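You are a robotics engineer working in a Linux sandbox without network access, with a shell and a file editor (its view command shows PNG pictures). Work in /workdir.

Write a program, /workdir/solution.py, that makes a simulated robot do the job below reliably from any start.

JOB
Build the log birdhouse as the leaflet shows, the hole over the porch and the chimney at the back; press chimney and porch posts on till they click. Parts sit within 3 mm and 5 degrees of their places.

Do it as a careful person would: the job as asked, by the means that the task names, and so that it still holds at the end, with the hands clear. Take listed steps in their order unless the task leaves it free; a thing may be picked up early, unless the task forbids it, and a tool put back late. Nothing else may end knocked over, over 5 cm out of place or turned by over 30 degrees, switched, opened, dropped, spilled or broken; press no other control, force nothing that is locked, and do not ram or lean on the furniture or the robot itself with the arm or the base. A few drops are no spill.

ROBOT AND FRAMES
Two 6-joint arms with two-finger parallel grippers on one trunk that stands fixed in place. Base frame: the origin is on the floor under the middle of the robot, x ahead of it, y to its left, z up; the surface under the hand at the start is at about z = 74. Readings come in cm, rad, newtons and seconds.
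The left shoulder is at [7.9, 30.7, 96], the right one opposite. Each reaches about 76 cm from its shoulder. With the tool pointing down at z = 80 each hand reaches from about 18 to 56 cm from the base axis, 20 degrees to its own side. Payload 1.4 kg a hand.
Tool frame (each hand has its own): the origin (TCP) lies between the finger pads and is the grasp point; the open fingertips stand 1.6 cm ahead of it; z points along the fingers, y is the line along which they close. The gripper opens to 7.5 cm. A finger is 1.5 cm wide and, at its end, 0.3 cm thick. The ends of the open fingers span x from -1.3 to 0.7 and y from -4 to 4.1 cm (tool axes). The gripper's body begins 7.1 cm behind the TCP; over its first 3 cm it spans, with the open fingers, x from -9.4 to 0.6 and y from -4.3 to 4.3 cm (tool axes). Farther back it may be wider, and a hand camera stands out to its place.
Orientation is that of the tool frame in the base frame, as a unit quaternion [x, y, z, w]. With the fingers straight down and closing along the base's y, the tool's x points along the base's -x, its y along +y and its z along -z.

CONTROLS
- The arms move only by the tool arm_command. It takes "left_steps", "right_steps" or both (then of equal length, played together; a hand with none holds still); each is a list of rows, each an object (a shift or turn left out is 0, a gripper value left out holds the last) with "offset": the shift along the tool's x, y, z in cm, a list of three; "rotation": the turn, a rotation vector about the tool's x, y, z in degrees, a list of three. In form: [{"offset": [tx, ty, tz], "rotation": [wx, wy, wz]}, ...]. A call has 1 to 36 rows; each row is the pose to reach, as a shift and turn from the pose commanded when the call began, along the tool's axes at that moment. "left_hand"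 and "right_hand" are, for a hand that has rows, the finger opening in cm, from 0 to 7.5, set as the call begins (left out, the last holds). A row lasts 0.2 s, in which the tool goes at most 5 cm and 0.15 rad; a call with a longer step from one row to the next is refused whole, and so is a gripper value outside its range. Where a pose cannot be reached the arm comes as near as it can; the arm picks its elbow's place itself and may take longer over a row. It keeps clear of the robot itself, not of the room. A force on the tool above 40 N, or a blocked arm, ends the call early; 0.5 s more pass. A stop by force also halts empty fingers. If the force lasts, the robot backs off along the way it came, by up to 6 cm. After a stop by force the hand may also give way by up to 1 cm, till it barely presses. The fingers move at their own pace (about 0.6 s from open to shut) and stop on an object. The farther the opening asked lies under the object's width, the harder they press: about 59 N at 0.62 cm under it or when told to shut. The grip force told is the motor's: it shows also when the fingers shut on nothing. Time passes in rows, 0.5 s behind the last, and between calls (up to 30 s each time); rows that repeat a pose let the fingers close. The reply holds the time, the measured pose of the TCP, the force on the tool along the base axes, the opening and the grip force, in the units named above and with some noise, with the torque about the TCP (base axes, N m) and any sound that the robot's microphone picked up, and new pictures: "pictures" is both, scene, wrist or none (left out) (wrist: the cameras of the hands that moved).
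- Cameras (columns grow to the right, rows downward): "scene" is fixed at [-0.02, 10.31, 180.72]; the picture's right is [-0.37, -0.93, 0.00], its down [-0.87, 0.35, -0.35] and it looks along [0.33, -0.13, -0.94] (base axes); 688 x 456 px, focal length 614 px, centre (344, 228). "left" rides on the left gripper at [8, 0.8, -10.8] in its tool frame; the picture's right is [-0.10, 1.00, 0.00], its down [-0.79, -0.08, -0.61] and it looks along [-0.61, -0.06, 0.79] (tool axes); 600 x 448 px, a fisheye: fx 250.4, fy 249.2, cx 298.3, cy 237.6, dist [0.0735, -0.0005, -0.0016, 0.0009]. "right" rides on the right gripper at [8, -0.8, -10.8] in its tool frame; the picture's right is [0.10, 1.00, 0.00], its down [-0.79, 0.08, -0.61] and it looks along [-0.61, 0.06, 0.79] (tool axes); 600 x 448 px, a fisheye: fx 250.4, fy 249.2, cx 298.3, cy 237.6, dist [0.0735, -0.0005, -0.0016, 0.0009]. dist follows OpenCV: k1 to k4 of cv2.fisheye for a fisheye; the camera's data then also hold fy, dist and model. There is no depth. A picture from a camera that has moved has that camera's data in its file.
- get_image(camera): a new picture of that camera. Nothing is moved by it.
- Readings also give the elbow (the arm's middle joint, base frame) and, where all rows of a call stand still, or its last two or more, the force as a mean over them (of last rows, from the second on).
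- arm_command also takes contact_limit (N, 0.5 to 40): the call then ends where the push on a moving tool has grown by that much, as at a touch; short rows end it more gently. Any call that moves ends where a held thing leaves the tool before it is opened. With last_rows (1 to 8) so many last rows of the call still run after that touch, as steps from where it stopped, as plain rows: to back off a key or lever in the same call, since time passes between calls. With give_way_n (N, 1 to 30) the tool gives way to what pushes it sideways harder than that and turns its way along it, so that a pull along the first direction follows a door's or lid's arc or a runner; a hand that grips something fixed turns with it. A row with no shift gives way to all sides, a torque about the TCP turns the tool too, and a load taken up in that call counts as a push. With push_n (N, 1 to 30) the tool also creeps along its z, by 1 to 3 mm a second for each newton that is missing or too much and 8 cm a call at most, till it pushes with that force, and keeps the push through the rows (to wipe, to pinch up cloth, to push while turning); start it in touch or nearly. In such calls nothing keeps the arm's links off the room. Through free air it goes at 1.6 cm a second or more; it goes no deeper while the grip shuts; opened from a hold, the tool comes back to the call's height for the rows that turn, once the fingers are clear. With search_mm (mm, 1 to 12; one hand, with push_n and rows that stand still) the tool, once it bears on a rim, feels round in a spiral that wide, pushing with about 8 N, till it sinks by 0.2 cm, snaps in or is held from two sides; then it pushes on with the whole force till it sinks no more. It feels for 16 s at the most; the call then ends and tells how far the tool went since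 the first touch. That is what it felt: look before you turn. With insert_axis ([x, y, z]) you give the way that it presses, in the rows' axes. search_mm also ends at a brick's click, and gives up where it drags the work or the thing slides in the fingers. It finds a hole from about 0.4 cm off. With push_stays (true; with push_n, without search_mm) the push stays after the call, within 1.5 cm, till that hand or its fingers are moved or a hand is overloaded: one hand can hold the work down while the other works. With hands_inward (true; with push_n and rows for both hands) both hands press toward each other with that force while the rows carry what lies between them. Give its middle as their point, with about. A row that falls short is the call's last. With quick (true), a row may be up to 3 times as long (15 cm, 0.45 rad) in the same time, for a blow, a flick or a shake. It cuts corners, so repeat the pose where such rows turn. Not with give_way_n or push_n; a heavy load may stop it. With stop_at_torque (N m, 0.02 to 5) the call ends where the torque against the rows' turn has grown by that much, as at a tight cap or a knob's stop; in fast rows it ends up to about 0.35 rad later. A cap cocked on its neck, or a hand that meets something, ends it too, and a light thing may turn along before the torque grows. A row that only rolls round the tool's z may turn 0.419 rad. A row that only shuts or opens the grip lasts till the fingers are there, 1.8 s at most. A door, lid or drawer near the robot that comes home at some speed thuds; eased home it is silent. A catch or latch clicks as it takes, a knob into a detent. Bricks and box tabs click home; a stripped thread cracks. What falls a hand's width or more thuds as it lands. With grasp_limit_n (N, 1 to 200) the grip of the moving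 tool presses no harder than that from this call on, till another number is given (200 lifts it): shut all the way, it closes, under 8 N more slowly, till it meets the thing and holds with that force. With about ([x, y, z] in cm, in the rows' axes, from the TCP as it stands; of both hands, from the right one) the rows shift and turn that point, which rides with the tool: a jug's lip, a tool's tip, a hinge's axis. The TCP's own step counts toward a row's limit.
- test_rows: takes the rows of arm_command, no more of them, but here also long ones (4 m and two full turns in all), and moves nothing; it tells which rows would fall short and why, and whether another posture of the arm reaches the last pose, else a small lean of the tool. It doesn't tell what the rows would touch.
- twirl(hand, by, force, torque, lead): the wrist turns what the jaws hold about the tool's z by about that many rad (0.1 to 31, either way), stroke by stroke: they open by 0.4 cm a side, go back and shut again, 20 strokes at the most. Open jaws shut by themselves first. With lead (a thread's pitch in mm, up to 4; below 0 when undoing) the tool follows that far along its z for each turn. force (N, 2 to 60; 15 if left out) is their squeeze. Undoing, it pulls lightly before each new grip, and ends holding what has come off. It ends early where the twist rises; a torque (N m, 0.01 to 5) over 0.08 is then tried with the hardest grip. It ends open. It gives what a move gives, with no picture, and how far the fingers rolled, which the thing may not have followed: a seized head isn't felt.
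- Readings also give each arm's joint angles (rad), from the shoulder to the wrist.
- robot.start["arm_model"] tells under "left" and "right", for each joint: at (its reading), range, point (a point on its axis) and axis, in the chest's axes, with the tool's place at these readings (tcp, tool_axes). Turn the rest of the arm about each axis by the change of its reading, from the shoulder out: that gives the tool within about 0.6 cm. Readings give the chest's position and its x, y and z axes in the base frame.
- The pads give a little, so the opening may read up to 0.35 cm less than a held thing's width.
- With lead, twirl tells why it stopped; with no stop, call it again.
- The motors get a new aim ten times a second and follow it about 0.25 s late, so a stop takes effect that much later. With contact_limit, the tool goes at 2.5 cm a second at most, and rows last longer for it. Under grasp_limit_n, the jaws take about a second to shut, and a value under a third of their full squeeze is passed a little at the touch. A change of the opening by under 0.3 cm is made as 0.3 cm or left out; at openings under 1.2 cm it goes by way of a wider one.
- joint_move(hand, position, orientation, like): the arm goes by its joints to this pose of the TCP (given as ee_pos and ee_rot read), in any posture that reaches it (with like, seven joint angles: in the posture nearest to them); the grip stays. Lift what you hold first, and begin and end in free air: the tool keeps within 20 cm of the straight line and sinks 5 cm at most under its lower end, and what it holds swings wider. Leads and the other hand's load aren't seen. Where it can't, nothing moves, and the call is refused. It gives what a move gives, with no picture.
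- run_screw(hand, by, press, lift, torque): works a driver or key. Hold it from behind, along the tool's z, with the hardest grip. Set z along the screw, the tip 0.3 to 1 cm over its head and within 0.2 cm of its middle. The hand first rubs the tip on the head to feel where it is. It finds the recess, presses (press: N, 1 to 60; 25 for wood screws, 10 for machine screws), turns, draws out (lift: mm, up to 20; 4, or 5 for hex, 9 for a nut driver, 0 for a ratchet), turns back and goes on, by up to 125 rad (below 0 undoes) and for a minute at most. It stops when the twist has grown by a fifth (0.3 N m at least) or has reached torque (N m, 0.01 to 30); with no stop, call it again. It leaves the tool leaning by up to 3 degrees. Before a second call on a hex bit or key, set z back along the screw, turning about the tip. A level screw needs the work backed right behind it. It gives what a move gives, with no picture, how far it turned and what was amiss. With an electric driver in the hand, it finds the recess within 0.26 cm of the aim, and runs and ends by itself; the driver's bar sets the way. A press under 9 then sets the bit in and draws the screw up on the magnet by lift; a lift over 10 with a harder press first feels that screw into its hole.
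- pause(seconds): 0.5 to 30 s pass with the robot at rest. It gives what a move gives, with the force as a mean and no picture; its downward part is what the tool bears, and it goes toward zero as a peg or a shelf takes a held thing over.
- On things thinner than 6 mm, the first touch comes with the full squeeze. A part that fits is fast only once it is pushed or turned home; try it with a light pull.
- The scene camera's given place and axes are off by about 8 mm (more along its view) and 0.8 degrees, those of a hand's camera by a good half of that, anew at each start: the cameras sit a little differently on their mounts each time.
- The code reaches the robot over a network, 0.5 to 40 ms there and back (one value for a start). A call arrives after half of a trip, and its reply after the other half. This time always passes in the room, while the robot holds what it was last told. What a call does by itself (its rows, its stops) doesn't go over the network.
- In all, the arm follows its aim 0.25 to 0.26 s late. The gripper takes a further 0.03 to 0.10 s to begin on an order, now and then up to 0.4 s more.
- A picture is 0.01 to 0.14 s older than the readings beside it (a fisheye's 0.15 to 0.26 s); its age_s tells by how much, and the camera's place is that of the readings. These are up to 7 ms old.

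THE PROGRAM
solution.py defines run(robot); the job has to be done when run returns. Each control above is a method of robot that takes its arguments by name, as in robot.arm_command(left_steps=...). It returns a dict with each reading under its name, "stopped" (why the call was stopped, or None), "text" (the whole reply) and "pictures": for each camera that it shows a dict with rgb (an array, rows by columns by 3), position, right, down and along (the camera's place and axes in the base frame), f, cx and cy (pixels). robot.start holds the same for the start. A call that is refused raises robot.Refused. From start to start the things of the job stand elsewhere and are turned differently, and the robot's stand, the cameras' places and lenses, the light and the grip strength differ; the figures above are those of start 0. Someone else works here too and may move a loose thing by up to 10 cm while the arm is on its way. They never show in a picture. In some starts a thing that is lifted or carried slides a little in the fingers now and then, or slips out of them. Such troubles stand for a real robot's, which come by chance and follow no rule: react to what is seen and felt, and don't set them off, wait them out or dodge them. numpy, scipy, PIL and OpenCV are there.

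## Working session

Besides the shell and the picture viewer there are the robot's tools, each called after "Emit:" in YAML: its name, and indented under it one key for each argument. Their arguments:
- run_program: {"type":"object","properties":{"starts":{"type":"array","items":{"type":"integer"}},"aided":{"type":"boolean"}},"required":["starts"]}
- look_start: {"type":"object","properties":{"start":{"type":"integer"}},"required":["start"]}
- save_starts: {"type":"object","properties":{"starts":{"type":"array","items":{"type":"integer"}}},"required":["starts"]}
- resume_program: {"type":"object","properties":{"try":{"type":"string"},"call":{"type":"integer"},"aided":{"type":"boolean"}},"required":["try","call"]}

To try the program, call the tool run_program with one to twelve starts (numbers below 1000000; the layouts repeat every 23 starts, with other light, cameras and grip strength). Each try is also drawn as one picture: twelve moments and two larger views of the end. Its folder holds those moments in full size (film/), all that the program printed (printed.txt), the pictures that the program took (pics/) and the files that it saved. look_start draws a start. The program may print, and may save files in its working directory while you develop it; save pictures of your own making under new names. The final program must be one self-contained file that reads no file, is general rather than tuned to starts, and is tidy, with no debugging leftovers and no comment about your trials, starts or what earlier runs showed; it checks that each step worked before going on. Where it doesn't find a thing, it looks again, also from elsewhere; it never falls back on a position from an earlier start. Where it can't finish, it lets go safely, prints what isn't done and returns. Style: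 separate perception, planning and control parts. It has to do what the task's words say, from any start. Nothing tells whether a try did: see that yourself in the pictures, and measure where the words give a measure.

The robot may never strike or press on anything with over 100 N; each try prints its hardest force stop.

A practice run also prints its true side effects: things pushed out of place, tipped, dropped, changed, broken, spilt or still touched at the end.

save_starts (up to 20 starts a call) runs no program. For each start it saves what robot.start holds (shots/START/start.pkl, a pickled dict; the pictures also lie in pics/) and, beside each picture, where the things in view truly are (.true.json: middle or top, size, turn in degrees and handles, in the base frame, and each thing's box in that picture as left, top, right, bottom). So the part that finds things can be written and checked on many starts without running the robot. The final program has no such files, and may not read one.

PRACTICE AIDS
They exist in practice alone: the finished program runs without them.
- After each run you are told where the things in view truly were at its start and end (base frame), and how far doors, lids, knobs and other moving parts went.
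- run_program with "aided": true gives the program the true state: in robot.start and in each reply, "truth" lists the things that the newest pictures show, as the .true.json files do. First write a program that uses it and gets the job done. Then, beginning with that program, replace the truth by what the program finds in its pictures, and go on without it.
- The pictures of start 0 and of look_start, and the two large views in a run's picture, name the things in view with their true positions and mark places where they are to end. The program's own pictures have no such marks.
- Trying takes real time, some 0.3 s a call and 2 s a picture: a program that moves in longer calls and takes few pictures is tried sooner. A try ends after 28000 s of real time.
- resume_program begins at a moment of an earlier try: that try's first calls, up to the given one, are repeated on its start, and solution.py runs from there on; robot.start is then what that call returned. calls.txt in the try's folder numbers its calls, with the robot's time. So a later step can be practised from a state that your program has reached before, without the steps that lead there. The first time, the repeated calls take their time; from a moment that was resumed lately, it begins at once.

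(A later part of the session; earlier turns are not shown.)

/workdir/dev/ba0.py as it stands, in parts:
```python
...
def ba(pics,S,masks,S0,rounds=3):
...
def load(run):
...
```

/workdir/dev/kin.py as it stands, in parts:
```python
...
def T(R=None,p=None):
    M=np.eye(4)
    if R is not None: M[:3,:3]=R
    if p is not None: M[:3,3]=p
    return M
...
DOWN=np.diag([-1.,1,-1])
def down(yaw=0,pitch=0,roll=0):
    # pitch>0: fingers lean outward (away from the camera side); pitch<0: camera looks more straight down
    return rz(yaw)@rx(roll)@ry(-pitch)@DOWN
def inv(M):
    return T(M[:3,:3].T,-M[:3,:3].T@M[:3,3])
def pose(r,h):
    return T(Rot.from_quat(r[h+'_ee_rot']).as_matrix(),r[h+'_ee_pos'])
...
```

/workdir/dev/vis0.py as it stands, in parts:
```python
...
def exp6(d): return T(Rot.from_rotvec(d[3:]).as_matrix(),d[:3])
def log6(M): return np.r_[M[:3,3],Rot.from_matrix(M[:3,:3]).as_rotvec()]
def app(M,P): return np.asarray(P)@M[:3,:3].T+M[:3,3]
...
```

```bash
cd /workdir; sed -i 's/^PAR=.*/PAR=dict(c=.45,cv=.42,nt=1.1,hl=5.5,hs=4.2,rh=.34,wz=.45,PT=1.5,YC=2.4,rd=.3,rt=.15,zt=10.48,px=5.05,py=-7.75,pz=1.,rp=.3,ge=.85,gt=7.34,sh=1.1)/' dev/mod0.py
export OMP_NUM_THREADS=1; (python3 dev/ba0.py 005_start1 | cut -c1-20; python3 dev/ba0.py 005_start0 | cut -c1-20) & python3 dev/ba0.py 005_start12 | cut -c1-20; python3 dev/ba0.py 005_start14 | cut -c1-20; wait
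cat > dev/kfit.py <<'E'
from mod0 import *
import pickle
from scipy.optimize import least_squares
np.set_printoptions(precision=2,suppress=True,linewidth=170)
def grav(K,q):
    E,J,P=K.fk(q,True); W=J[3:].T
    coms=[(2,(P[1]+P[2])/2,1.0),(3,(P[2]+P[3])/2,1.0),(5,P[4],0.6),(6,app(E,[-4.4,0,-10]),0.7)]
    tau=np.zeros(6)
    for n,c,m in coms:
        for i in range(n): tau[i]+=np.cross(c-P[i],[0,0,-9.81*m])@W[i]/100
    return tau
for run in('005_start1','005_start12','005_start14','005_start0'):
    B=pickle.load(open(f'/workdir/runs/{run}/ba.pkl','rb'))
    for h in('left','right'):
        G=[g for g in B['G'] if g['h']==h]
        if len(G)<12: continue
        K=Kin(B['start'],h); 
        Q=[K.ik(pose(g['read'],h),np.array(g['read'][h+'_joint angles'])[[0,1,3,4,5,6]])[0] for g in G]
        M0=inv(pose(G[0]['read'],h))@G[0]['C0']; TAU=[grav(K,q) for q in Q]
        for mode in(0,1,2):
            def res(x):
                R=[]
                for g,q,tau in zip(G,Q,TAU):
                    dq=x[:6]*(mode>0)+(x[12:18]*tau if mode>1 else 0)
                    C=K.fk(q+dq)@inv(K.fk(q))@g['C0']@exp6(x[6:12]); e=log6(inv(C)@g['C']); R.append(np.r_[e[:3]*10,np.degrees(e[3:])*3])
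                return np.r_[np.concatenate(R),x[:6]/.1,x[6:9]/1,x[9:12]/.03,x[12:]/.1]
            o=least_squares(res,np.zeros(18),loss='soft_l1'); r=o.fun[:6*len(G)].reshape(-1,6); r[:,3:]/=3
            print(run,h,len(G),'mode',mode,'rms mm/deg',1.48*np.median(np.abs(r),0),'dq',np.degrees(o.x[:6]),'M',o.x[6:9],np.degrees(o.x[9:12]),'k',np.degrees(o.x[12:]) if mode>1 else '')
E
python3 dev/kfit.py
```

```text
28 28 [np.float64(0.
52 52 [np.float64(0.
43 52 [np.float64(0.
42 44 [np.float64(0.
005_start1 left 26 mode 0 rms mm/deg [2.69 1.45 1.53 0.66 0.81 0.94] dq [0. 0. 0. 0. 0. 0.] M [ 0.13 -0.04 -0.25] [ 1.07  0.78 -1.67] k 
005_start1 left 26 mode 1 rms mm/deg [1.25 1.17 1.34 0.23 0.23 0.11] dq [-0.26  1.04 -0.86  0.98  0.46  1.12] M [ 0.3   0.02 -0.35] [ 0.3  -0.28 -0.68] k 
005_start1 left 26 mode 2 rms mm/deg [1.17 1.06 1.26 0.26 0.21 0.18] dq [-0.24  1.5  -4.07  1.07  0.46  1.13] M [ 0.31  0.03 -0.33] [ 0.26 -0.27 -0.66] k [ 0.   -0.06  0.66 -0.17  0.04 -0.03]
005_start1 right 26 mode 0 rms mm/deg [1.26 2.   0.8  0.79 0.51 0.59] dq [0. 0. 0. 0. 0. 0.] M [-0.5  -0.09 -0.33] [ 0.35  0.46 -2.28] k 
005_start1 right 26 mode 1 rms mm/deg [0.94 0.91 0.9  0.24 0.11 0.17] dq [ 0.33  0.79 -0.43  0.59  0.87 -1.92] M [-0.1   0.04 -0.47] [-0.15 -0.32  0.03] k 
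005_start1 right 26 mode 2 rms mm/deg [1.05 0.81 0.84 0.18 0.15 0.19] dq [ 0.34  1.01 -0.47  0.52  0.86 -1.9 ] M [-0.12  0.   -0.43] [-0.17 -0.33  0.  ] k [ 0.   -0.03 -0.01  0.54  0.12  0.03]
005_start12 right 26 mode 0 rms mm/deg [2.18 2.04 1.91 0.92 0.55 0.32] dq [0. 0. 0. 0. 0. 0.] M [ 0.01 -0.13 -0.71] [-0.4   0.71  0.09] k 
005_start12 right 26 mode 1 rms mm/deg [1.06 1.09 0.93 0.2  0.23 0.11] dq [-0.63 -0.2   0.86 -0.56 -1.25 -0.79] M [ 0.23  0.23 -0.76] [-0.01  0.01 -0.19] k 
005_start12 right 26 mode 2 rms mm/deg [1.07 0.74 0.82 0.12 0.22 0.15] dq [-0.62 -0.75  0.93 -0.53 -1.24 -0.77] M [ 0.22  0.16 -0.69] [-0.01  0.01 -0.22] k [-0.    0.06 -0.05  0.47  0.44 -0.01]
005_start14 left 22 mode 0 rms mm/deg [0.72 2.12 1.3  0.63 0.34 0.29] dq [0. 0. 0. 0. 0. 0.] M [0.56 0.14 0.78] [-0.26 -1.08  1.16] k 
005_start14 left 22 mode 1 rms mm/deg [0.73 0.73 0.97 0.44 0.26 0.24] dq [-0.4   0.22  0.37 -0.22 -0.77 -1.77] M [0.15 0.34 0.65] [-0.61  0.15  0.38] k 
005_start14 left 22 mode 2 rms mm/deg [0.57 0.73 0.77 0.27 0.24 0.26] dq [-0.42  0.46 -0.11 -0.11 -0.75 -1.84] M [0.12 0.25 0.75] [-0.7   0.15  0.33] k [ 0.   -0.03  0.04  0.66  0.64 -0.01]
005_start14 right 21 mode 0 rms mm/deg [3.1  4.46 3.21 1.23 1.58 0.94] dq [0. 0. 0. 0. 0. 0.] M [-0.08 -0.11 -0.19] [ 2.56 -0.28  1.06] k 
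005_start14 right 21 mode 1 rms mm/deg [2.78 4.06 2.7  0.24 0.35 0.28] dq [-0.19  1.86 -2.82  4.06  1.44  0.89] M [-0.06 -0.42  0.26] [-0.19  0.37 -0.18] k 
005_start14 right 21 mode 2 rms mm/deg [3.28 2.87 1.88 0.22 0.3  0.2 ] dq [-0.31  2.93 -6.78  3.71  1.41  0.78] M [ 0.02 -0.34  0.22] [-0.13  0.37 -0.21] k [ 0.   -0.12  0.85  0.21 -1.63  0.04]
005_start0 left 25 mode 0 rms mm/deg [2.29 6.05 1.49 0.86 1.24 1.54] dq [0. 0. 0. 0. 0. 0.] M [ 1.11 -0.04  0.3 ] [ 1.95 -1.77  0.73] k 
005_start0 left 25 mode 1 rms mm/deg [2.33 3.33 1.42 0.18 0.19 0.21] dq [-1.06  1.73 -1.46  2.09 -0.95 -2.87] M [ 0.27 -0.02  0.15] [ 0.06 -0.11 -0.29] k 
005_start0 left 25 mode 2 rms mm/deg [2.03 2.1  1.45 0.22 0.24 0.31] dq [-0.98  2.64 -4.04  2.1  -0.95 -2.82] M [0.31 0.01 0.15] [ 0.08 -0.07 -0.31] k [ 0.   -0.12  0.55 -0.21  0.1  -0.03]
005_start0 right 17 mode 0 rms mm/deg [1.23 3.35 1.45 2.17 0.64 0.28] dq [0. 0. 0. 0. 0. 0.] M [-0.11  0.11  0.11] [-0.17 -0.18  2.92] k 
005_start0 right 17 mode 1 rms mm/deg [0.74 1.61 1.08 0.28 0.25 0.14] dq [-0.81 -0.23  1.28 -1.32 -1.86  1.38] M [-0.33  0.54 -0.11] [0.29 0.41 0.71] k 
005_start0 right 17 mode 2 rms mm/deg [0.57 1.03 0.66 0.13 0.25 0.2 ] dq [-0.81 -0.87 -0.12 -1.05 -1.86  1.42] M [-0.34  0.39  0.04] [0.22 0.41 0.68] k [0.   0.07 0.23 0.46 0.77 0.01]
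```

```bash
cd /workdir; cat > dev/kfit2.py <<'E'
from mod0 import *
import pickle
from scipy.optimize import least_squares
np.set_printoptions(precision=2,suppress=True,linewidth=200)
def grav(K,q):
    E,J,P=K.fk(q,True); W=J[3:].T
    coms=[(2,(P[1]+P[2])/2,1.0),(3,(P[2]+P[3])/2,1.0),(5,P[4],0.6),(6,app(E,[-4.4,0,-10]),0.7)]
    tau=np.zeros(6)
    for n,c,m in coms:
        for i in range(n): tau[i]+=np.cross(c-P[i],[0,0,-9.81*m])@W[i]/100
    return tau
def cols(K,q,C,tau,dirn):
    E,J,P=K.fk(q,True); W=J[3:].T; c=C[:3,3]; out={}
    tw=lambda w,p:np.r_[np.cross(w,c-p),w]
    out['dq']=[tw(W[i],P[i]) for i in range(6)]
    out['M']=[np.r_[C[:3,i],0,0,0] for i in range(3)]+[np.r_[0,0,0,C[:3,i]] for i in range(3)]
    out['k']=[tw(W[i],P[i])*tau[i] for i in range(1,5)]
    out['sg']=[tw(W[i],P[i])*np.tanh(tau[i]/.03) for i in (3,4,5)]
    out['bl']=[tw(W[i],P[i])*dirn[i] for i in range(6)]
    out['bt']=[np.r_[e,0,0,0] for e in np.eye(3)]
    out['br']=[tw(e,P[0]) for e in np.eye(3)[:2]]
    out['len']=[np.r_[(P[i+1]-P[i])/np.linalg.norm(P[i+1]-P[i]),0,0,0] for i in(1,2,3)]
    out['gain']=[tw(W[i],P[i])*(q[i]-K.at[i]) for i in range(6)]
    out['tcp']=[np.r_[np.cross(W[i],E[:3,3]-P[i]),0,0,0] for i in range(6)]
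    return out
for run in('005_start1','005_start12','005_start14','005_start0'):
    B=pickle.load(open(f'/workdir/runs/{run}/ba.pkl','rb'))
    for h in('left','right'):
        G=[g for g in B['G'] if g['h']==h]
        if len(G)<12 or (run,h)==('005_start14','right'): continue
        K=Kin(B['start'],h); 
        Q=[K.ik(pose(g['read'],h),np.array(g['read'][h+'_joint angles'])[[0,1,3,4,5,6]])[0] for g in G]
        CS=[cols(K,q,g['C0'],grav(K,q),np.sign(q-Q[i-1])) for i,(g,q) in enumerate(zip(G,Q))]
        Y=np.array([np.r_[g['C'][:3,3]-g['C0'][:3,3],Rot.from_matrix(g['C'][:3,:3]@g['C0'][:3,:3].T).as_rotvec()] for g in G]); w=np.r_[10,10,10,[57.3*4]*3]
        for ks in(['dq','M'],['dq','M','bt'],['dq','M','bt','k'],['dq','M','bt','k','bl'],['dq','M','bt','k','sg'],['dq','M','bt','k','len'],['dq','M','bt','k','br'],['dq','M','bt','k','gain']):
            A=np.array([np.array(sum([c[k] for k in ks],[])).T for c in CS]); A2=(A*w[:,None]).reshape(-1,A.shape[2]); y=(Y*w).ravel()
            o=least_squares(lambda x:np.r_[A2@x-y,x*.5],np.zeros(A.shape[2]),jac=lambda x:np.vstack([A2,np.eye(len(x))*.5]),loss='soft_l1',x_scale='jac'); r=o.fun[:len(y)].reshape(-1,6); r[:,3:]/=4; n=len(CS[0][ks[-1]])
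            print(run,h,ks[2:],np.sqrt((r**2).mean(0)),o.x[-n:]*(1 if ks[-1] in('bt','len','M') else 57.3), np.degrees(o.x[:6]) if len(ks)==3 else '')
E
python3 dev/kfit2.py
```

```text
005_start1 left [] [0.94 1.3  1.59 0.32 0.11 0.14] [-0.28  0.06 -0.35  0.    0.02 -0.05] 
005_start1 left ['bt'] [0.39 0.55 0.89 0.31 0.13 0.14] [ 0.48 -0.1  -0.16] [-0.13  0.11  0.14  0.99  0.48 -2.67]
005_start1 left ['bt', 'k'] [0.3  0.53 0.87 0.28 0.09 0.14] [0.04 0.12 0.43 0.46] 
005_start1 left ['bt', 'k', 'bl'] [0.34 0.42 0.87 0.28 0.08 0.13] [-0.06  0.02  0.03  0.02 -0.05 -0.  ] 
005_start1 left ['bt', 'k', 'sg'] [0.33 0.53 0.87 0.28 0.08 0.13] [  0.03   0.06 -14.57] 
005_start1 left ['bt', 'k', 'len'] [0.29 0.51 0.87 0.28 0.09 0.14] [0.02 0.06 0.06] 
005_start1 left ['bt', 'k', 'br'] [0.32 0.62 0.33 0.06 0.05 0.11] [ 0.01 -1.13] 
005_start1 left ['bt', 'k', 'gain'] [0.31 0.52 0.89 0.28 0.09 0.14] [-0.09  0.01  0.16  0.12 -3.59 -0.  ] 
005_start1 right [] [0.91 0.89 0.87 0.2  0.17 0.1 ] [ 2.92  0.12 -0.38 -0.   -0.16  0.19] 
005_start1 right ['bt'] [0.4  0.47 0.73 0.19 0.17 0.1 ] [ 0.26  0.22 -0.13] [ 0.18  0.13  0.25  0.63  0.88 -1.58]
005_start1 right ['bt', 'k'] [0.41 0.41 0.67 0.18 0.1  0.09] [ 0.04 -0.05  0.74  0.59] 
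005_start1 right ['bt', 'k', 'bl'] [0.4  0.41 0.64 0.18 0.1  0.09] [-0.   -0.03  0.02  0.01 -0.01 -0.03] 
005_start1 right ['bt', 'k', 'sg'] [0.38 0.4  0.64 0.18 0.11 0.09] [ 0.07  0.06 26.3 ] 
005_start1 right ['bt', 'k', 'len'] [0.4  0.41 0.67 0.18 0.11 0.09] [0.02 0.04 0.03] 
005_start1 right ['bt', 'k', 'br'] [0.38 0.42 0.33 0.06 0.09 0.09] [-0.09 -0.66] 
005_start1 right ['bt', 'k', 'gain'] [0.39 0.42 0.65 0.18 0.1  0.08] [ 0.16 -1.08  0.05 -0.02  2.83 -0.06] 
005_start12 right [] [0.8  0.88 1.01 0.2  0.21 0.15] [ 0.32  0.23 -0.77  0.   -0.    0.  ] 
005_start12 right ['bt'] [0.58 0.58 0.79 0.21 0.19 0.15] [-0.2  -0.17  0.14] [-0.56  0.25  0.35 -0.59 -1.24 -6.52]
005_start12 right ['bt', 'k'] [0.57 0.57 0.81 0.17 0.12 0.15] [0.03 0.   0.46 0.28] 
005_start12 right ['bt', 'k', 'bl'] [0.57 0.57 0.78 0.16 0.11 0.14] [-0.05  0.05 -0.    0.03  0.02 -0.03] 
005_start12 right ['bt', 'k', 'sg'] [0.54 0.57 0.78 0.15 0.12 0.15] [  0.11   0.16 -40.46] 
005_start12 right ['bt', 'k', 'len'] [0.5  0.53 0.8  0.16 0.12 0.15] [0.15 0.07 0.04] 
005_start12 right ['bt', 'k', 'br'] [0.53 0.61 0.37 0.07 0.08 0.12] [-0.2  -0.62] 
005_start12 right ['bt', 'k', 'gain'] [0.52 0.52 0.74 0.16 0.11 0.15] [-0.03  2.1   0.49  0.95 -0.16 -0.05] 
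005_start14 left [] [0.51 0.83 1.18 0.33 0.17 0.15] [ 0.84  0.32  0.63 -0.01 -0.03  0.05] 
005_start14 left ['bt'] [0.41 0.81 1.13 0.34 0.17 0.15] [ 0.04  0.07 -0.31] [-0.29  0.06  0.04  0.25 -0.81 -0.3 ]
005_start14 left ['bt', 'k'] [0.34 0.75 1.06 0.34 0.13 0.14] [0.   0.02 0.61 1.08] 
005_start14 left ['bt', 'k', 'bl'] [0.34 0.75 1.07 0.34 0.13 0.12] [ 0.01  0.02 -0.01 -0.01 -0.04 -0.06] 
005_start14 left ['bt', 'k', 'sg'] [0.32 0.73 1.07 0.35 0.13 0.14] [  0.06   0.09 -16.78] 
005_start14 left ['bt', 'k', 'len'] [0.3  0.67 1.06 0.35 0.12 0.14] [ 0.05  0.17 -0.24] 
005_start14 left ['bt', 'k', 'br'] [0.39 0.7  1.1  0.19 0.1  0.14] [ 0.08 -1.18] 
005_start14 left ['bt', 'k', 'gain'] [0.34 0.73 1.02 0.32 0.11 0.15] [ -0.08   1.79   0.35   0.99 -21.03  -0.06] 
005_start0 left [] [5.8  2.38 4.17 0.63 1.12 0.46] [-1.44 -0.1   0.36  0.    0.08 -0.12] 
005_start0 left ['bt'] [5.25 1.15 3.92 0.57 1.11 0.45] [ 0.78  0.1  -0.34] [-0.35  0.31 -0.2   2.29 -1.07 -1.  ]
005_start0 left ['bt', 'k'] [5.26 1.15 3.92 0.59 1.1  0.45] [-0.01  0.03  0.51  0.87] 
005_start0 left ['bt', 'k', 'bl'] [5.32 1.16 3.9  0.59 1.09 0.43] [-0.03 -0.01  0.07  0.02  0.   -0.04] 
005_start0 left ['bt', 'k', 'sg'] [5.31 1.18 3.9  0.6  1.09 0.44] [  0.23   0.12 -13.05] 
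005_start0 left ['bt', 'k', 'len'] [5.29 1.13 3.9  0.59 1.1  0.45] [ 0.09  0.02 -0.06] 
005_start0 left ['bt', 'k', 'br'] [5.25 1.18 3.74 0.45 1.12 0.43] [-0.15 -1.24] 
005_start0 left ['bt', 'k', 'gain'] [5.28 1.15 3.86 0.56 1.09 0.43] [-0.08  1.69  0.32  0.71  6.81 -0.02] 
005_start0 right [] [3.19 0.92 1.63 0.23 0.34 0.4 ] [-0.44  0.58 -0.14  0.    0.01  0.01] 
005_start0 right ['bt'] [3.14 0.55 1.61 0.24 0.33 0.4 ] [-0.14 -0.35 -0.22] [-0.48 -0.02  0.27 -0.51 -1.9   1.3 ]
005_start0 right ['bt', 'k'] [3.06 0.68 1.52 0.24 0.29 0.4 ] [0.04 0.29 0.32 0.26] 
005_start0 right ['bt', 'k', 'bl'] [3.12 0.65 1.58 0.23 0.25 0.41] [ 0.02 -0.08  0.    0.07  0.   -0.03] 
005_start0 right ['bt', 'k', 'sg'] [3.04 0.71 1.51 0.24 0.29 0.38] [ 0.15  0.11 66.  ] 
005_start0 right ['bt', 'k', 'len'] [2.98 0.63 1.47 0.24 0.3  0.4 ] [-0.01 -0.18  0.42] 
005_start0 right ['bt', 'k', 'br'] [3.09 0.62 1.17 0.11 0.28 0.39] [-0.18 -0.73] 
005_start0 right ['bt', 'k', 'gain'] [3.03 0.64 1.47 0.23 0.29 0.39] [ 0.24 -1.99 -0.28 -0.69  4.62  0.01] 
```

```bash
cd /workdir; python3 - <<'E'
import pickle,cv2,numpy as np
d=pickle.load(open('runs/005_start1/data.pkl','rb'))['D']
a=[x['pic']['rgb'][...,::-1] for x in d if x['tag']=='other']; f=[x['pic']['rgb'][...,::-1] for x in d if x['tag']=='fing']
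g=lambda i:(255*(i/255.)**.6).astype(np.uint8)
cv2.imwrite('/tmp/m1.png',cv2.resize(g(np.vstack([np.hstack(a),np.hstack([f[0],f[2],f[4]])])),None,fx=1.1,fy=1.1))
E
```

```text
(no output)
```

View /tmp/m1.png

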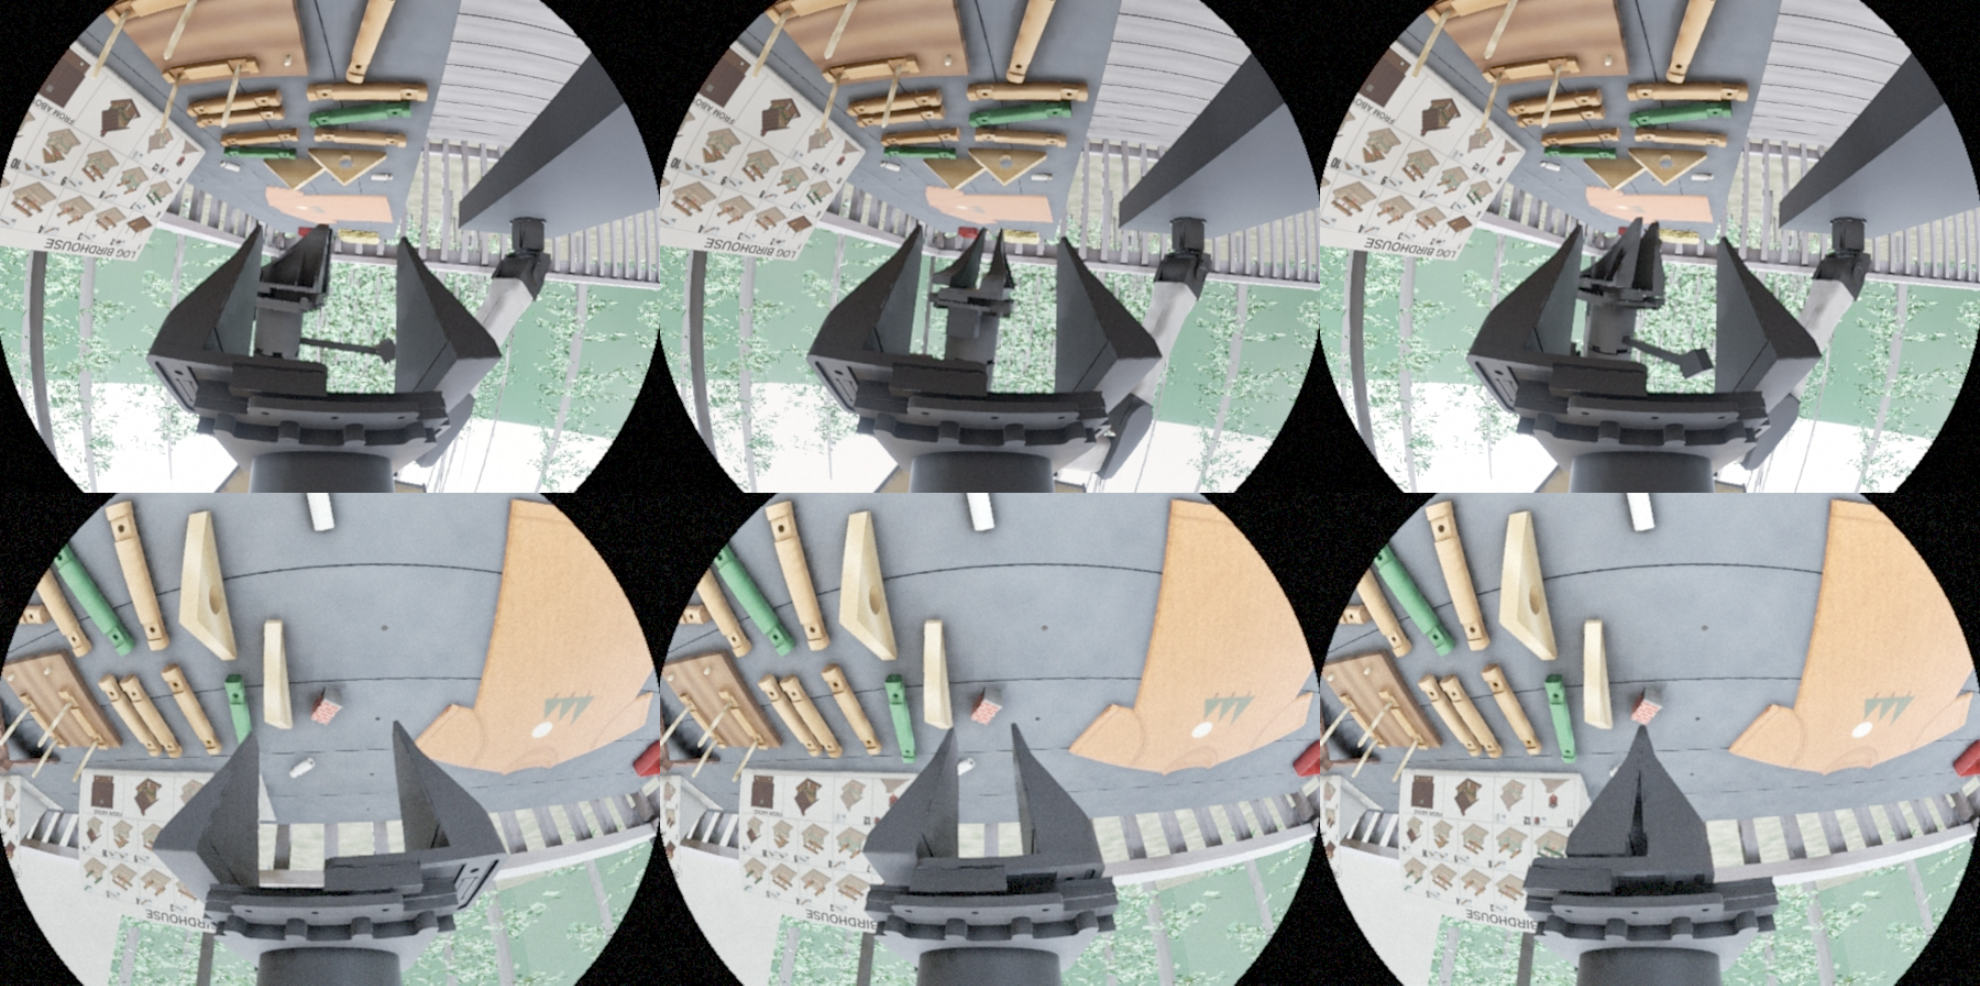

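```bash
cd /workdir; cat >> dev/kin.py <<'E'

def rot(axis,a):
    a=np.asarray(a,float); c,s=np.cos(a),np.sin(a); R=np.zeros(a.shape+(3,3)); i,j=(axis+1)%3,(axis+2)%3
    R[...,axis,axis]=1; R[...,i,i]=c; R[...,j,j]=c; R[...,i,j]=-s; R[...,j,i]=s
    return R
class Geo:
    """angles: swing, shoulder elevation, elbow bend, wrist lean, side lean, roll"""
    def __init__(s,start,h):
        m=start['arm_model'][h]; k=[0,1,3,4,5,6]; c=np.array(start['chest position'],float)
        P=np.array(m['point'])[k]+c; A=np.array(m['axis'])[k]; E=T(Rot.from_matrix(np.array(m['tool_axes']).T).as_matrix(),np.array(m['tcp'])+c)
        s.base=np.r_[P[0,:2],P[1,2]]; s.a=np.linalg.norm(P[1,:2]-P[0,:2]); s.l1=np.linalg.norm(P[2]-P[1]); s.l2=np.linalg.norm(P[3]-P[2])
        W=P[4]+A[4]*((P[5]-P[4])@A[4]); s.l3=np.linalg.norm(W-P[3]); s.w=E[:3,:3].T@(W-E[:3,3])
        q,_=s.ik(E); ax=s.chain(q)[2]; sg=np.sign((ax*A).sum(1))
        lim=np.sort(q[:,None]+sg[:,None]*(np.array(m['range'])[k]-np.array(m['at'])[k][:,None]),axis=1); s.lo,s.hi=lim.T
    def ik(s,G):
        R=G[...,:3,:3]; W=G[...,:3,3]+R@s.w-s.base; sw=np.arctan2(W[...,1],W[...,0]); L=rot(2,-sw)@R@DOWN
        side=np.arcsin(np.clip(-L[...,1,2],-1,1)); lean=np.arctan2(-L[...,0,2],L[...,2,2]); roll=np.arctan2(L[...,1,0],L[...,1,1])
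        r=np.hypot(W[...,0],W[...,1])-s.a-s.l3*np.sin(lean); z=W[...,2]+s.l3*np.cos(lean); d=np.hypot(r,z)
        bend=np.arccos(np.clip((d*d-s.l1**2-s.l2**2)/(2*s.l1*s.l2),-1,1))
        el=np.arctan2(z,r)+np.arctan2(s.l2*np.sin(bend),s.l1+s.l2*np.cos(bend))
        return np.stack([sw,el,bend,lean-el+bend,side,roll],-1),s.l1+s.l2-d
    def chain(s,q):
        q=np.asarray(q,float); sw,el,bend,wr,side,roll=np.moveaxis(q,-1,0); Z=rot(2,sw); lean=wr+el-bend
        out=lambda a:np.cos(a)[...,None]*Z[...,0]+np.sin(a)[...,None]*Z[...,2]
        p0=s.base+0*Z[...,0]; p1=p0+s.a*Z[...,0]; p2=p1+s.l1*out(el); p3=p2+s.l2*out(el-bend); W=p3+s.l3*out(lean-np.pi/2)
        A=Z@rot(1,-lean); B=A@rot(0,side); R=B@rot(2,roll)@DOWN
        E=np.zeros(q.shape[:-1]+(4,4)); E[...,:3,:3]=R; E[...,:3,3]=W-R@s.w; E[...,3,3]=1
        return E,np.stack([p0,p1,p2,p3,W,W],-2),np.stack([Z[...,2],-Z[...,1],Z[...,1],-Z[...,1],A[...,0],B[...,2]],-2)
E
cat > dev/ex.py <<'E'
import sys,time,pickle
sys.path.insert(0,'/workdir/dev')
from kin import *
np.set_printoptions(precision=2,suppress=True,linewidth=160)
class Arm:
    def __init__(s,robot,h):
        s.r=robot;s.h=h;s.last=robot.start;s.cmd=pose(robot.start,h);s.K=Geo(robot.start,h);s.D=[]
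    def go(s,G,hand=None,hold=0,line=False,v=4.,quiet=True,**kw):
        if line:
            D=inv(s.cmd)@G; rv=Rot.from_matrix(D[:3,:3]).as_rotvec(); n=int(max(1,np.ceil(np.linalg.norm(D[:3,3])/v),np.ceil(np.linalg.norm(rv)/.13)))
            path=[s.cmd@T(Rot.from_rotvec(rv*k/n).as_matrix(),D[:3,3]*k/n) for k in range(1,n+1)]
        else:
            a=s.K.ik(s.cmd)[0]; b,sl=s.K.ik(G); assert sl>0 and (b>s.K.lo).all() and (b<s.K.hi).all(),(b,sl)
            n=1
            while True:
                path=s.K.chain(a+(b-a)*np.linspace(0,1,n+1)[:,None])[0]
                if np.linalg.norm(np.diff(path[:,:3,3],axis=0),axis=1).max()<v and max(Rot.from_matrix(path[i,:3,:3].T@path[i+1,:3,:3]).magnitude() for i in range(n))<.135: break
                n+=1
            path=list(path[1:])
        path+=[G]*hold
        while path:
            ch,path=path[:20],path[20:]; Ci=inv(s.cmd)
            rows=[{'offset':(Ci@P)[:3,3].tolist(),'rotation':np.degrees(Rot.from_matrix((Ci@P)[:3,:3]).as_rotvec()).tolist()} for P in ch]
            a={s.h+'_steps':rows}
            if hand is not None: a[s.h+'_hand']=hand
            r=s.r.arm_command(**a,**kw); s.last=r; s.cmd=ch[-1].copy(); P=pose(r,s.h)
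            if r['stopped'] or np.linalg.norm(P[:3,3]-s.cmd[:3,3])>1.5:
                print('ABNORMAL',[l for l in r['text'].split('\n') if not l.startswith(('left_','right_','chest'))],[k for k in r if not k.startswith(('left_','right_','chest'))]); s.cmd=P; break
        if not quiet: print(s.h,'t %.1f'%r['t'],'goal',G[:3,3],'err',P[:3,3]-G[:3,3],np.degrees(Rot.from_matrix(P[:3,:3]@G[:3,:3].T).as_rotvec()),'F',r[s.h+'_ft_force'],r.get(s.h+'_mean force'),'w',r[s.h+'_width'])
        return r
    def snap(a,tag,cam=None):
        r=a.r.get_image(camera=cam or a.h)
        a.D.append(dict(tag=tag,h=a.h,cam=cam or a.h,pic=r['pictures'][cam or a.h],read={k:v for k,v in a.last.items() if k not in('pictures','text','truth')},truth=r.get('truth'),cmd=a.cmd))
E
python3 - <<'E'
import sys; sys.path.insert(0,'/workdir/dev')
from ex import *
d=pickle.load(open('/workdir/runs/005_start1/data.pkl','rb'))
for h in('left','right'):
    K=Geo(d['start'],h); print(K.base,K.a,K.l1,K.l2,K.l3,K.w,np.degrees(K.lo),np.degrees(K.hi))
    for x in [x for x in d['D'] if x['h']==h][8:12]:
        P=pose(x['read'],h); q,sl=K.ik(P); print(q,x['read'][h+'_joint angles'],np.abs(K.chain(q)[0]-P).max().round(5))
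E
cat > solution.py <<'E'
import sys,os
sys.path.insert(0,'/workdir/dev')
from ex import *
def run(robot):
    L,R=Arm(robot,'left'),Arm(robot,'right')
    R.go(T(down(60,0),[32,-22,98]))
    L.go(T(down(0,0),[36,4,91]),hand=2.0,hold=3)
    R.go(T(down(85,15),[33,-6,92]),hold=2,hand=0); R.snap('o')
    R.go(T(down(85,0),[33,-2,86]),hold=2); R.snap('o')
    R.go(T(down(85,15),[33,-12,92]),hold=2)
    for yaw,p in((-90,[36,4,91]),(-140,[36,4,91]),(55,[36,4,91])):
        L.go(T(down(yaw,0),p),hold=3);R.go(T(down(85,15),[33,-8,90]),hold=2); R.snap('o'); R.go(T(down(85,15),[33,-12,92]))
    R.snap('scene','scene')
    L.go(T(down(0,0),[32,36,96]))
    G=T(down(40,20),[42,-2,90]); R.go(G,quiet=False)
    for d in [(0,0,-1),(0,0,-.5),(0,0,-.5),(0,0,-.2),(0,0,-.2)]+[(.05,0,0)]*6+[(-.05,0,0)]*8+[(0,.05,0)]*6+[(0,-.05,0)]*8+[(0,0,-.3)]*4:
        G=T(None,d)@G; R.go(G,line=True,quiet=False)
    robot.pause(seconds=3); R.go(G,line=True,quiet=False,hold=3)
    R.go(T(down(40,20),[42,-2,92]),line=True)
    r=R.go(T(down(40,0),[62,10,92]),line=True,quiet=False)
    pickle.dump(dict(start=robot.start,D=R.D),open('data.pkl','wb'))
E
```

```text
[ 6.01 29.98 95.99] 2.0057168294652166 26.404334871380502 25.225273041138724 7.400629892604116 [ -4.4    0.   -16.62] [-173.    -27.99  -11.73  -11.74  -88.   -118.  ] [148.   178.01 161.27 164.26  88.   118.  ]
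[-0.12  1.45  1.61  0.28 -0.34 -1.45] [0.117, 0.126, 0.0, 1.852, 1.051, 1.227, -1.454] 0.0
[-0.2   1.65  1.97  0.87  0.21  0.47] [0.199, -0.08, 0.0, 2.215, 0.459, 1.784, 0.466] 0.0
[-0.51  0.91  0.93 -0.01 -0.26  1.13] [0.513, 0.66, 0.0, 1.166, 1.339, 1.312, 1.127] 0.0
[-0.13  1.47  1.67  0.12 -0.25  0.89] [0.134, 0.101, 0.0, 1.906, 1.208, 1.323, 0.888] 0.0
[  6.01 -30.02  95.99] 1.9946177578674071 26.405245690960733 25.22315999235623 7.395865313569133 [ -4.4    0.   -16.64] [-147.99  -28.    -11.74  -11.75  -88.   -118.01] [173.01 178.   161.26 164.25  88.   117.99]
[ 0.06  1.22  1.41  0.1  -0.18 -1.31] [0.063, 0.349, 0.0, 1.644, 1.23, 1.751, 1.311] 0.0
[0.54 1.34 1.57 0.44 0.28 0.78] [0.538, 0.23, 0.0, 1.81, 0.894, 1.297, -0.782] 0.0
[ 0.54  1.29  1.46  0.41 -0.03 -0.74] [0.539, 0.283, 0.0, 1.703, 0.922, 1.604, 0.74] 0.0
[-0.07  1.48  1.82  0.4  -0.16 -1.26] [-0.073, 0.096, 0.0, 2.063, 0.93, 1.733, 1.253] 0.0
```

Emit:
run_program:
  starts: [1]

```text
start 1: the program ran to its end; ended at 59 s after 63 calls; force stops 0; side effects: none; picture: runs/006_start1/film.png
truly, at the start (base frame, cm): birdhouse floor middle [52.0, -2.3, 79.4], turned -96.0 degrees; long plain log middle [35.5, 0.8, 75.0], turned -108.0 degrees; long plain log middle [56.8, 11.8, 75.0], turned 0.0 degrees; short plain log middle [37.8, -16.3, 75.0], turned -10.0 degrees; short plain log middle [38.0, -21.5, 75.0], turned 0.0 degrees; long plain log middle [36.7, 11.1, 75.0], turned 1.0 degrees; long plain log middle [57.5, 15.5, 75.0], turned 0.0 degrees; short green log middle [38.5, -26.7, 75.0], turned -11.0 degrees; short green log middle [52.8, -37.9, 75.0], turned 2.0 degrees; long green log middle [38.2, 16.6, 75.0], turned 12.0 degrees; long green log middle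 [59.7, 29.3, 75.0], turned -8.0 degrees; short plain log middle [36.3, -32.2, 75.0], turned 7.0 degrees; short plain log middle [37.4, -39.5, 75.0], turned 28.0 degrees; long plain log middle [38.4, 23.7, 75.0], turned -6.0 degrees; long plain log middle [57.1, 22.8, 75.0], turned 1.0 degrees; gable with a hole middle [41.7, 31.2, 77.7], turned -4.0 degrees
truly, at the end (base frame, cm): birdhouse floor middle [52.0, -2.3, 79.4], turned -96.0 degrees; long plain log middle [35.5, 0.8, 75.0], turned -108.0 degrees; long plain log middle [56.8, 11.8, 75.0], turned 0.0 degrees; short plain log middle [37.8, -16.3, 75.0], turned -10.0 degrees; short plain log middle [38.0, -21.5, 75.0], turned 0.0 degrees; long plain log middle [36.7, 11.1, 75.0], turned 1.0 degrees; long plain log middle [57.5, 15.5, 75.0], turned 0.0 degrees; short green log middle [38.5, -26.7, 75.0], turned -11.0 degrees; short green log middle [52.8, -37.9, 75.0], turned 2.0 degrees; long green log middle [38.2, 16.6, 75.0], turned 12.0 degrees; long green log middle [59.7, 29.3, 75.0], turned -8.0 degrees; short plain log middle [36.3, -32.2, 75.0], turned 7.0 degrees; short plain log middle [37.4, -39.5, 75.0], turned 28.0 degrees; long plain log middle [38.4, 23.7, 75.0], turned -6.0 degrees; long plain log middle [57.1, 22.8, 75.0], turned 1.0 degrees; gable with a hole middle [41.7, 31.2, 77.7], turned -4.0 degrees
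[0.44 0.77 0.51] F [0.2, 0.6, -0.5] None w 0.0
right t 41.0 goal [41.9 -1.9 87.6] err [-0.37  0.51  0.01] [0.44 0.77 0.51] F [-0.4, -1.9, 0.0] None w 0.0
right t 41.7 goal [41.9  -1.85 87.6 ] err [-0.26  0.55  0.14] [0.63 0.58 0.56] F [-1.0, -0.8, 0.1] None w 0.0
right t 42.4 goal [41.9 -1.8 87.6] err [-0.28  0.51  0.12] [0.62 0.58 0.66] F [-0.6, 0.1, -0.6] None w 0.0
right t 43.1 goal [41.9  -1.75 87.6 ] err [-0.29  0.55  0.05] [0.58 0.68 0.67] F [0.0, -1.3, -0.1] None w 0.0
right t 43.8 goal [41.9 -1.7 87.6] err [-0.29  0.5   0.05] [0.58 0.68 0.67] F [-0.6, -1.2, 0.1] None w 0.0
right t 44.5 goal [41.9  -1.75 87.6 ] err [-0.21  0.53  0.1 ] [0.63 0.58 0.56] F [-0.5, -0.5, -0.4] None w 0.0
right t 45.3 goal [41.9 -1.8 87.6] err [-0.21  0.58  0.1 ] [0.63 0.58 0.56] F [-0.6, -0.5, -0.5] None w 0.0
right t 46.0 goal [41.9  -1.85 87.6 ] err [-0.25  0.58  0.08] [0.48 0.67 0.5 ] F [0.0, -0.2, 0.4] None w 0.0
right t 46.7 goal [41.9 -1.9 87.6] err [-0.25  0.63  0.07] [0.48 0.67 0.5 ] F [0.5, -0.1, 0.3] None w 0.0
right t 47.4 goal [41.9  -1.95 87.6 ] err [-0.25  0.68  0.07] [0.48 0.67 0.5 ] F [0.8, 1.1, 0.5] None w 0.0
right t 48.1 goal [41.9 -2.  87.6] err [-0.32  0.65  0.  ] [0.44 0.77 0.51] F [0.8, 0.8, -0.1] None w 0.0
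right t 48.9 goal [41.9  -2.05 87.6 ] err [-0.3   0.57  0.01] [0.46 0.78 0.41] F [0.4, 1.4, 0.3] None w 0.0
right t 49.6 goal [41.9 -2.1 87.6] err [-0.3   0.61  0.01] [0.48 0.79 0.3 ] F [0.1, 1.5, -0.3] None w 0.0
right t 50.3 goal [41.9 -2.1 87.3] err [-0.42  0.56  0.09] [0.42 0.89 0.41] F [-1.6, -0.6, -0.2] None w 0.0
right t 51.0 goal [41.9 -2.1 87. ] err [-0.36  0.58  0.19] [0.52 0.68 0.29] F [0.2, 0.5, 0.6] None w 0.0
right t 51.7 goal [41.9 -2.1 86.7] err [-0.39  0.48  0.16] [0.48 0.79 0.3 ] F [-1.3, -2.0, -0.6] None w 0.0
right t 52.4 goal [41.9 -2.1 86.4] err [-0.44  0.49  0.29] [0.52 0.68 0.29] F [0.6, 0.7, 0.5] None w 0.0
right t 57.3 goal [41.9 -2.1 86.4] err [-0.46  0.48  0.26] [0.52 0.68 0.29] F [-0.4, 0.1, 0.1] [0.0, 0.12, 0.32] w 0.0
ABNORMAL ['t: 59.2', "right hand out of reach, approached as far as the arm can: row 2 (row 2: the arm can't take that pose from this posture; short by 2.1 cm and 0.035 rad)", "right joints allow a turn about the tool's z of: [2.094, -2.094]"] ['stopped', 'text', 't', 'right hand out of reach, approached as far as the arm can', "right joints allow a turn about the tool's z of", 'pictures']
right t 59.2 goal [62. 10. 92.] err [-15.18  -8.38   0.47] [ 11.06 -11.88   0.05] F [-2.0, 0.0, 0.5] None w 0.0
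```

```bash
cd /workdir; head -24 runs/006_start1/printed.txt | cut -c1-330; python3 - <<'E'
import pickle,cv2,numpy as np
d=pickle.load(open('runs/006_start1/data.pkl','rb'))['D']
a=[x['pic']['rgb'][...,::-1][:448,:600] for x in d]
g=lambda i:(255*(i/255.)**.55).astype(np.uint8)
a=[cv2.resize(i[60:420,120:480],None,fx=1.8,fy=1.8,interpolation=cv2.INTER_CUBIC) for i in a]
cv2.imwrite('/tmp/m1.png',g(np.vstack([np.hstack(a[:3]),np.hstack(a[3:6])])))
E
```

```text
ABNORMAL ['t: 7.6', 'right hand out of reach, approached as far as the arm can: row 5 (row 5: the arm would meet the other arm; short by 3.3 cm and 0.105 rad)', "right joints allow a turn about the tool's z of: [2.967, -1.222]"] ['stopped', 'text', 't', 'right hand out of reach, approached as far as the arm can', "right joints a
ABNORMAL ['t: 8.3', 'right hand out of reach, approached as far as the arm can: row 1 (row 1: the arm would meet the other arm; short by 2.9 cm and 0.07 rad)', "right joints allow a turn about the tool's z of: [2.967, -1.222]"] ['stopped', 'text', 't', 'right hand out of reach, approached as far as the arm can', "right joints al
ABNORMAL ['t: 12.3', 'right hand out of reach, approached as far as the arm can: row 1 (row 1: the arm would meet the other arm; short by 2.3 cm and 0.0 rad)', "right joints allow a turn about the tool's z of: [0.0, -1.047]"] ['stopped', 'text', 't', 'right hand out of reach, approached as far as the arm can', "right joints allo
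ABNORMAL ['t: 14.9', 'right hand out of reach, approached as far as the arm can: row 1 (row 1: the arm would meet the other arm; short by 2.2 cm and 0.0 rad)', "right joints allow a turn about the tool's z of: [0.0, -1.047]"] ['stopped', 'text', 't', 'right hand out of reach, approached as far as the arm can', "right joints allo
ABNORMAL ['t: 19.9', 'left hand out of reach, approached as far as the arm can: row 19 (row 19: joint 6 at its end (1 is at the shoulder); short by 0.1 cm and 0.07 rad)', "left joints allow a turn about the tool's z of: [1.571, 0.0]"] ['stopped', 'text', 't', 'left hand out of reach, approached as far as the arm can', "left join
ABNORMAL ['t: 20.9', 'right hand out of reach, approached as far as the arm can: row 2 (row 2: the arm would meet the other arm; short by 1.4 cm and 0.0 rad)', "right joints allow a turn about the tool's z of: [2.967, -1.222]"] ['stopped', 'text', 't', 'right hand out of reach, approached as far as the arm can', "right joints al
right t 25.9 goal [42. -2. 90.] err [-0.11  0.64  0.09] [0.52 0.56 0.5 ] F [-2.0, -1.6, -0.4] None w 0.0
right t 26.6 goal [42. -2. 89.] err [-0.15  0.59  0.15] [0.54 0.57 0.39] F [-0.9, -0.5, 1.9] None w 0.0
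right t 27.3 goal [42.  -2.  88.5] err [-0.2   0.49  0.22] [0.5  0.68 0.4 ] F [0.2, -0.3, 0.4] None w 0.0
right t 28.0 goal [42. -2. 88.] err [-0.17  0.5   0.2 ] [0.54 0.57 0.39] F [-0.4, 1.1, 0.7] None w 0.0
right t 28.7 goal [42.  -2.  87.8] err [-0.22  0.42  0.05] [0.5  0.68 0.4 ] F [0.1, 0.2, -0.5] None w 0.0
right t 29.4 goal [42.  -2.  87.6] err [-0.27  0.51  0.13] [0.5  0.68 0.4 ] F [0.3, -0.7, 0.6] None w 0.0
right t 30.2 goal [42.05 -2.   87.6 ] err [-0.27  0.44  0.12] [0.5  0.68 0.4 ] F [0.4, 0.0, -0.7] None w 0.0
right t 30.9 goal [42.1 -2.  87.6] err [-0.17  0.6   0.14] [0.68 0.5  0.4 ] F [-1.2, -1.4, -0.4] None w 0.0
right t 31.6 goal [42.15 -2.   87.6 ] err [-0.21  0.6   0.15] [0.68 0.5  0.4 ] F [-0.7, -0.1, -0.3] None w 0.0
right t 32.3 goal [42.2 -2.  87.6] err [-0.26  0.6   0.15] [0.68 0.5  0.4 ] F [-0.5, -0.7, -0.1] None w 0.0
right t 33.0 goal [42.25 -2.   87.6 ] err [-0.31  0.6   0.15] [0.68 0.5  0.4 ] F [-0.3, -0.8, -0.3] None w 0.0
right t 33.8 goal [42.3 -2.  87.6] err [-0.31  0.57  0.14] [0.7  0.51 0.3 ] F [-1.0, -0.4, 0.5] None w 0.0
right t 34.5 goal [42.25 -2.   87.6 ] err [-0.26  0.57  0.14] [0.7  0.51 0.3 ] F [-0.4, -1.1, 0.1] None w 0.0
right t 35.2 goal [42.2 -2.  87.6] err [-0.2   0.61  0.21] [0.68 0.5  0.4 ] F [-0.8, -0.6, 0.7] None w 0.0
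right t 35.9 goal [42.15 -2.   87.6 ] err [-0.27  0.61  0.13] [0.63 0.6  0.52] F [0.6, -0.3, 0.2] None w 0.0
right t 36.6 goal [42.1 -2.  87.6] err [-0.22  0.61  0.13] [0.63 0.6  0.52] F [0.1, 0.3, -0.2] None w 0.0
right t 37.4 goal [42.05 -2.   87.6 ] err [-0.36  0.56  0.06] [0.44 0.77 0.51] F [1.2, 1.2, -0.1] None w 0.0
right t 38.1 goal [42.  -2.  87.6] err [-0.32  0.56  0.05] [0.44 0.77 0.51] F [1.8, 1.2, 0.5] None w 0.0
```

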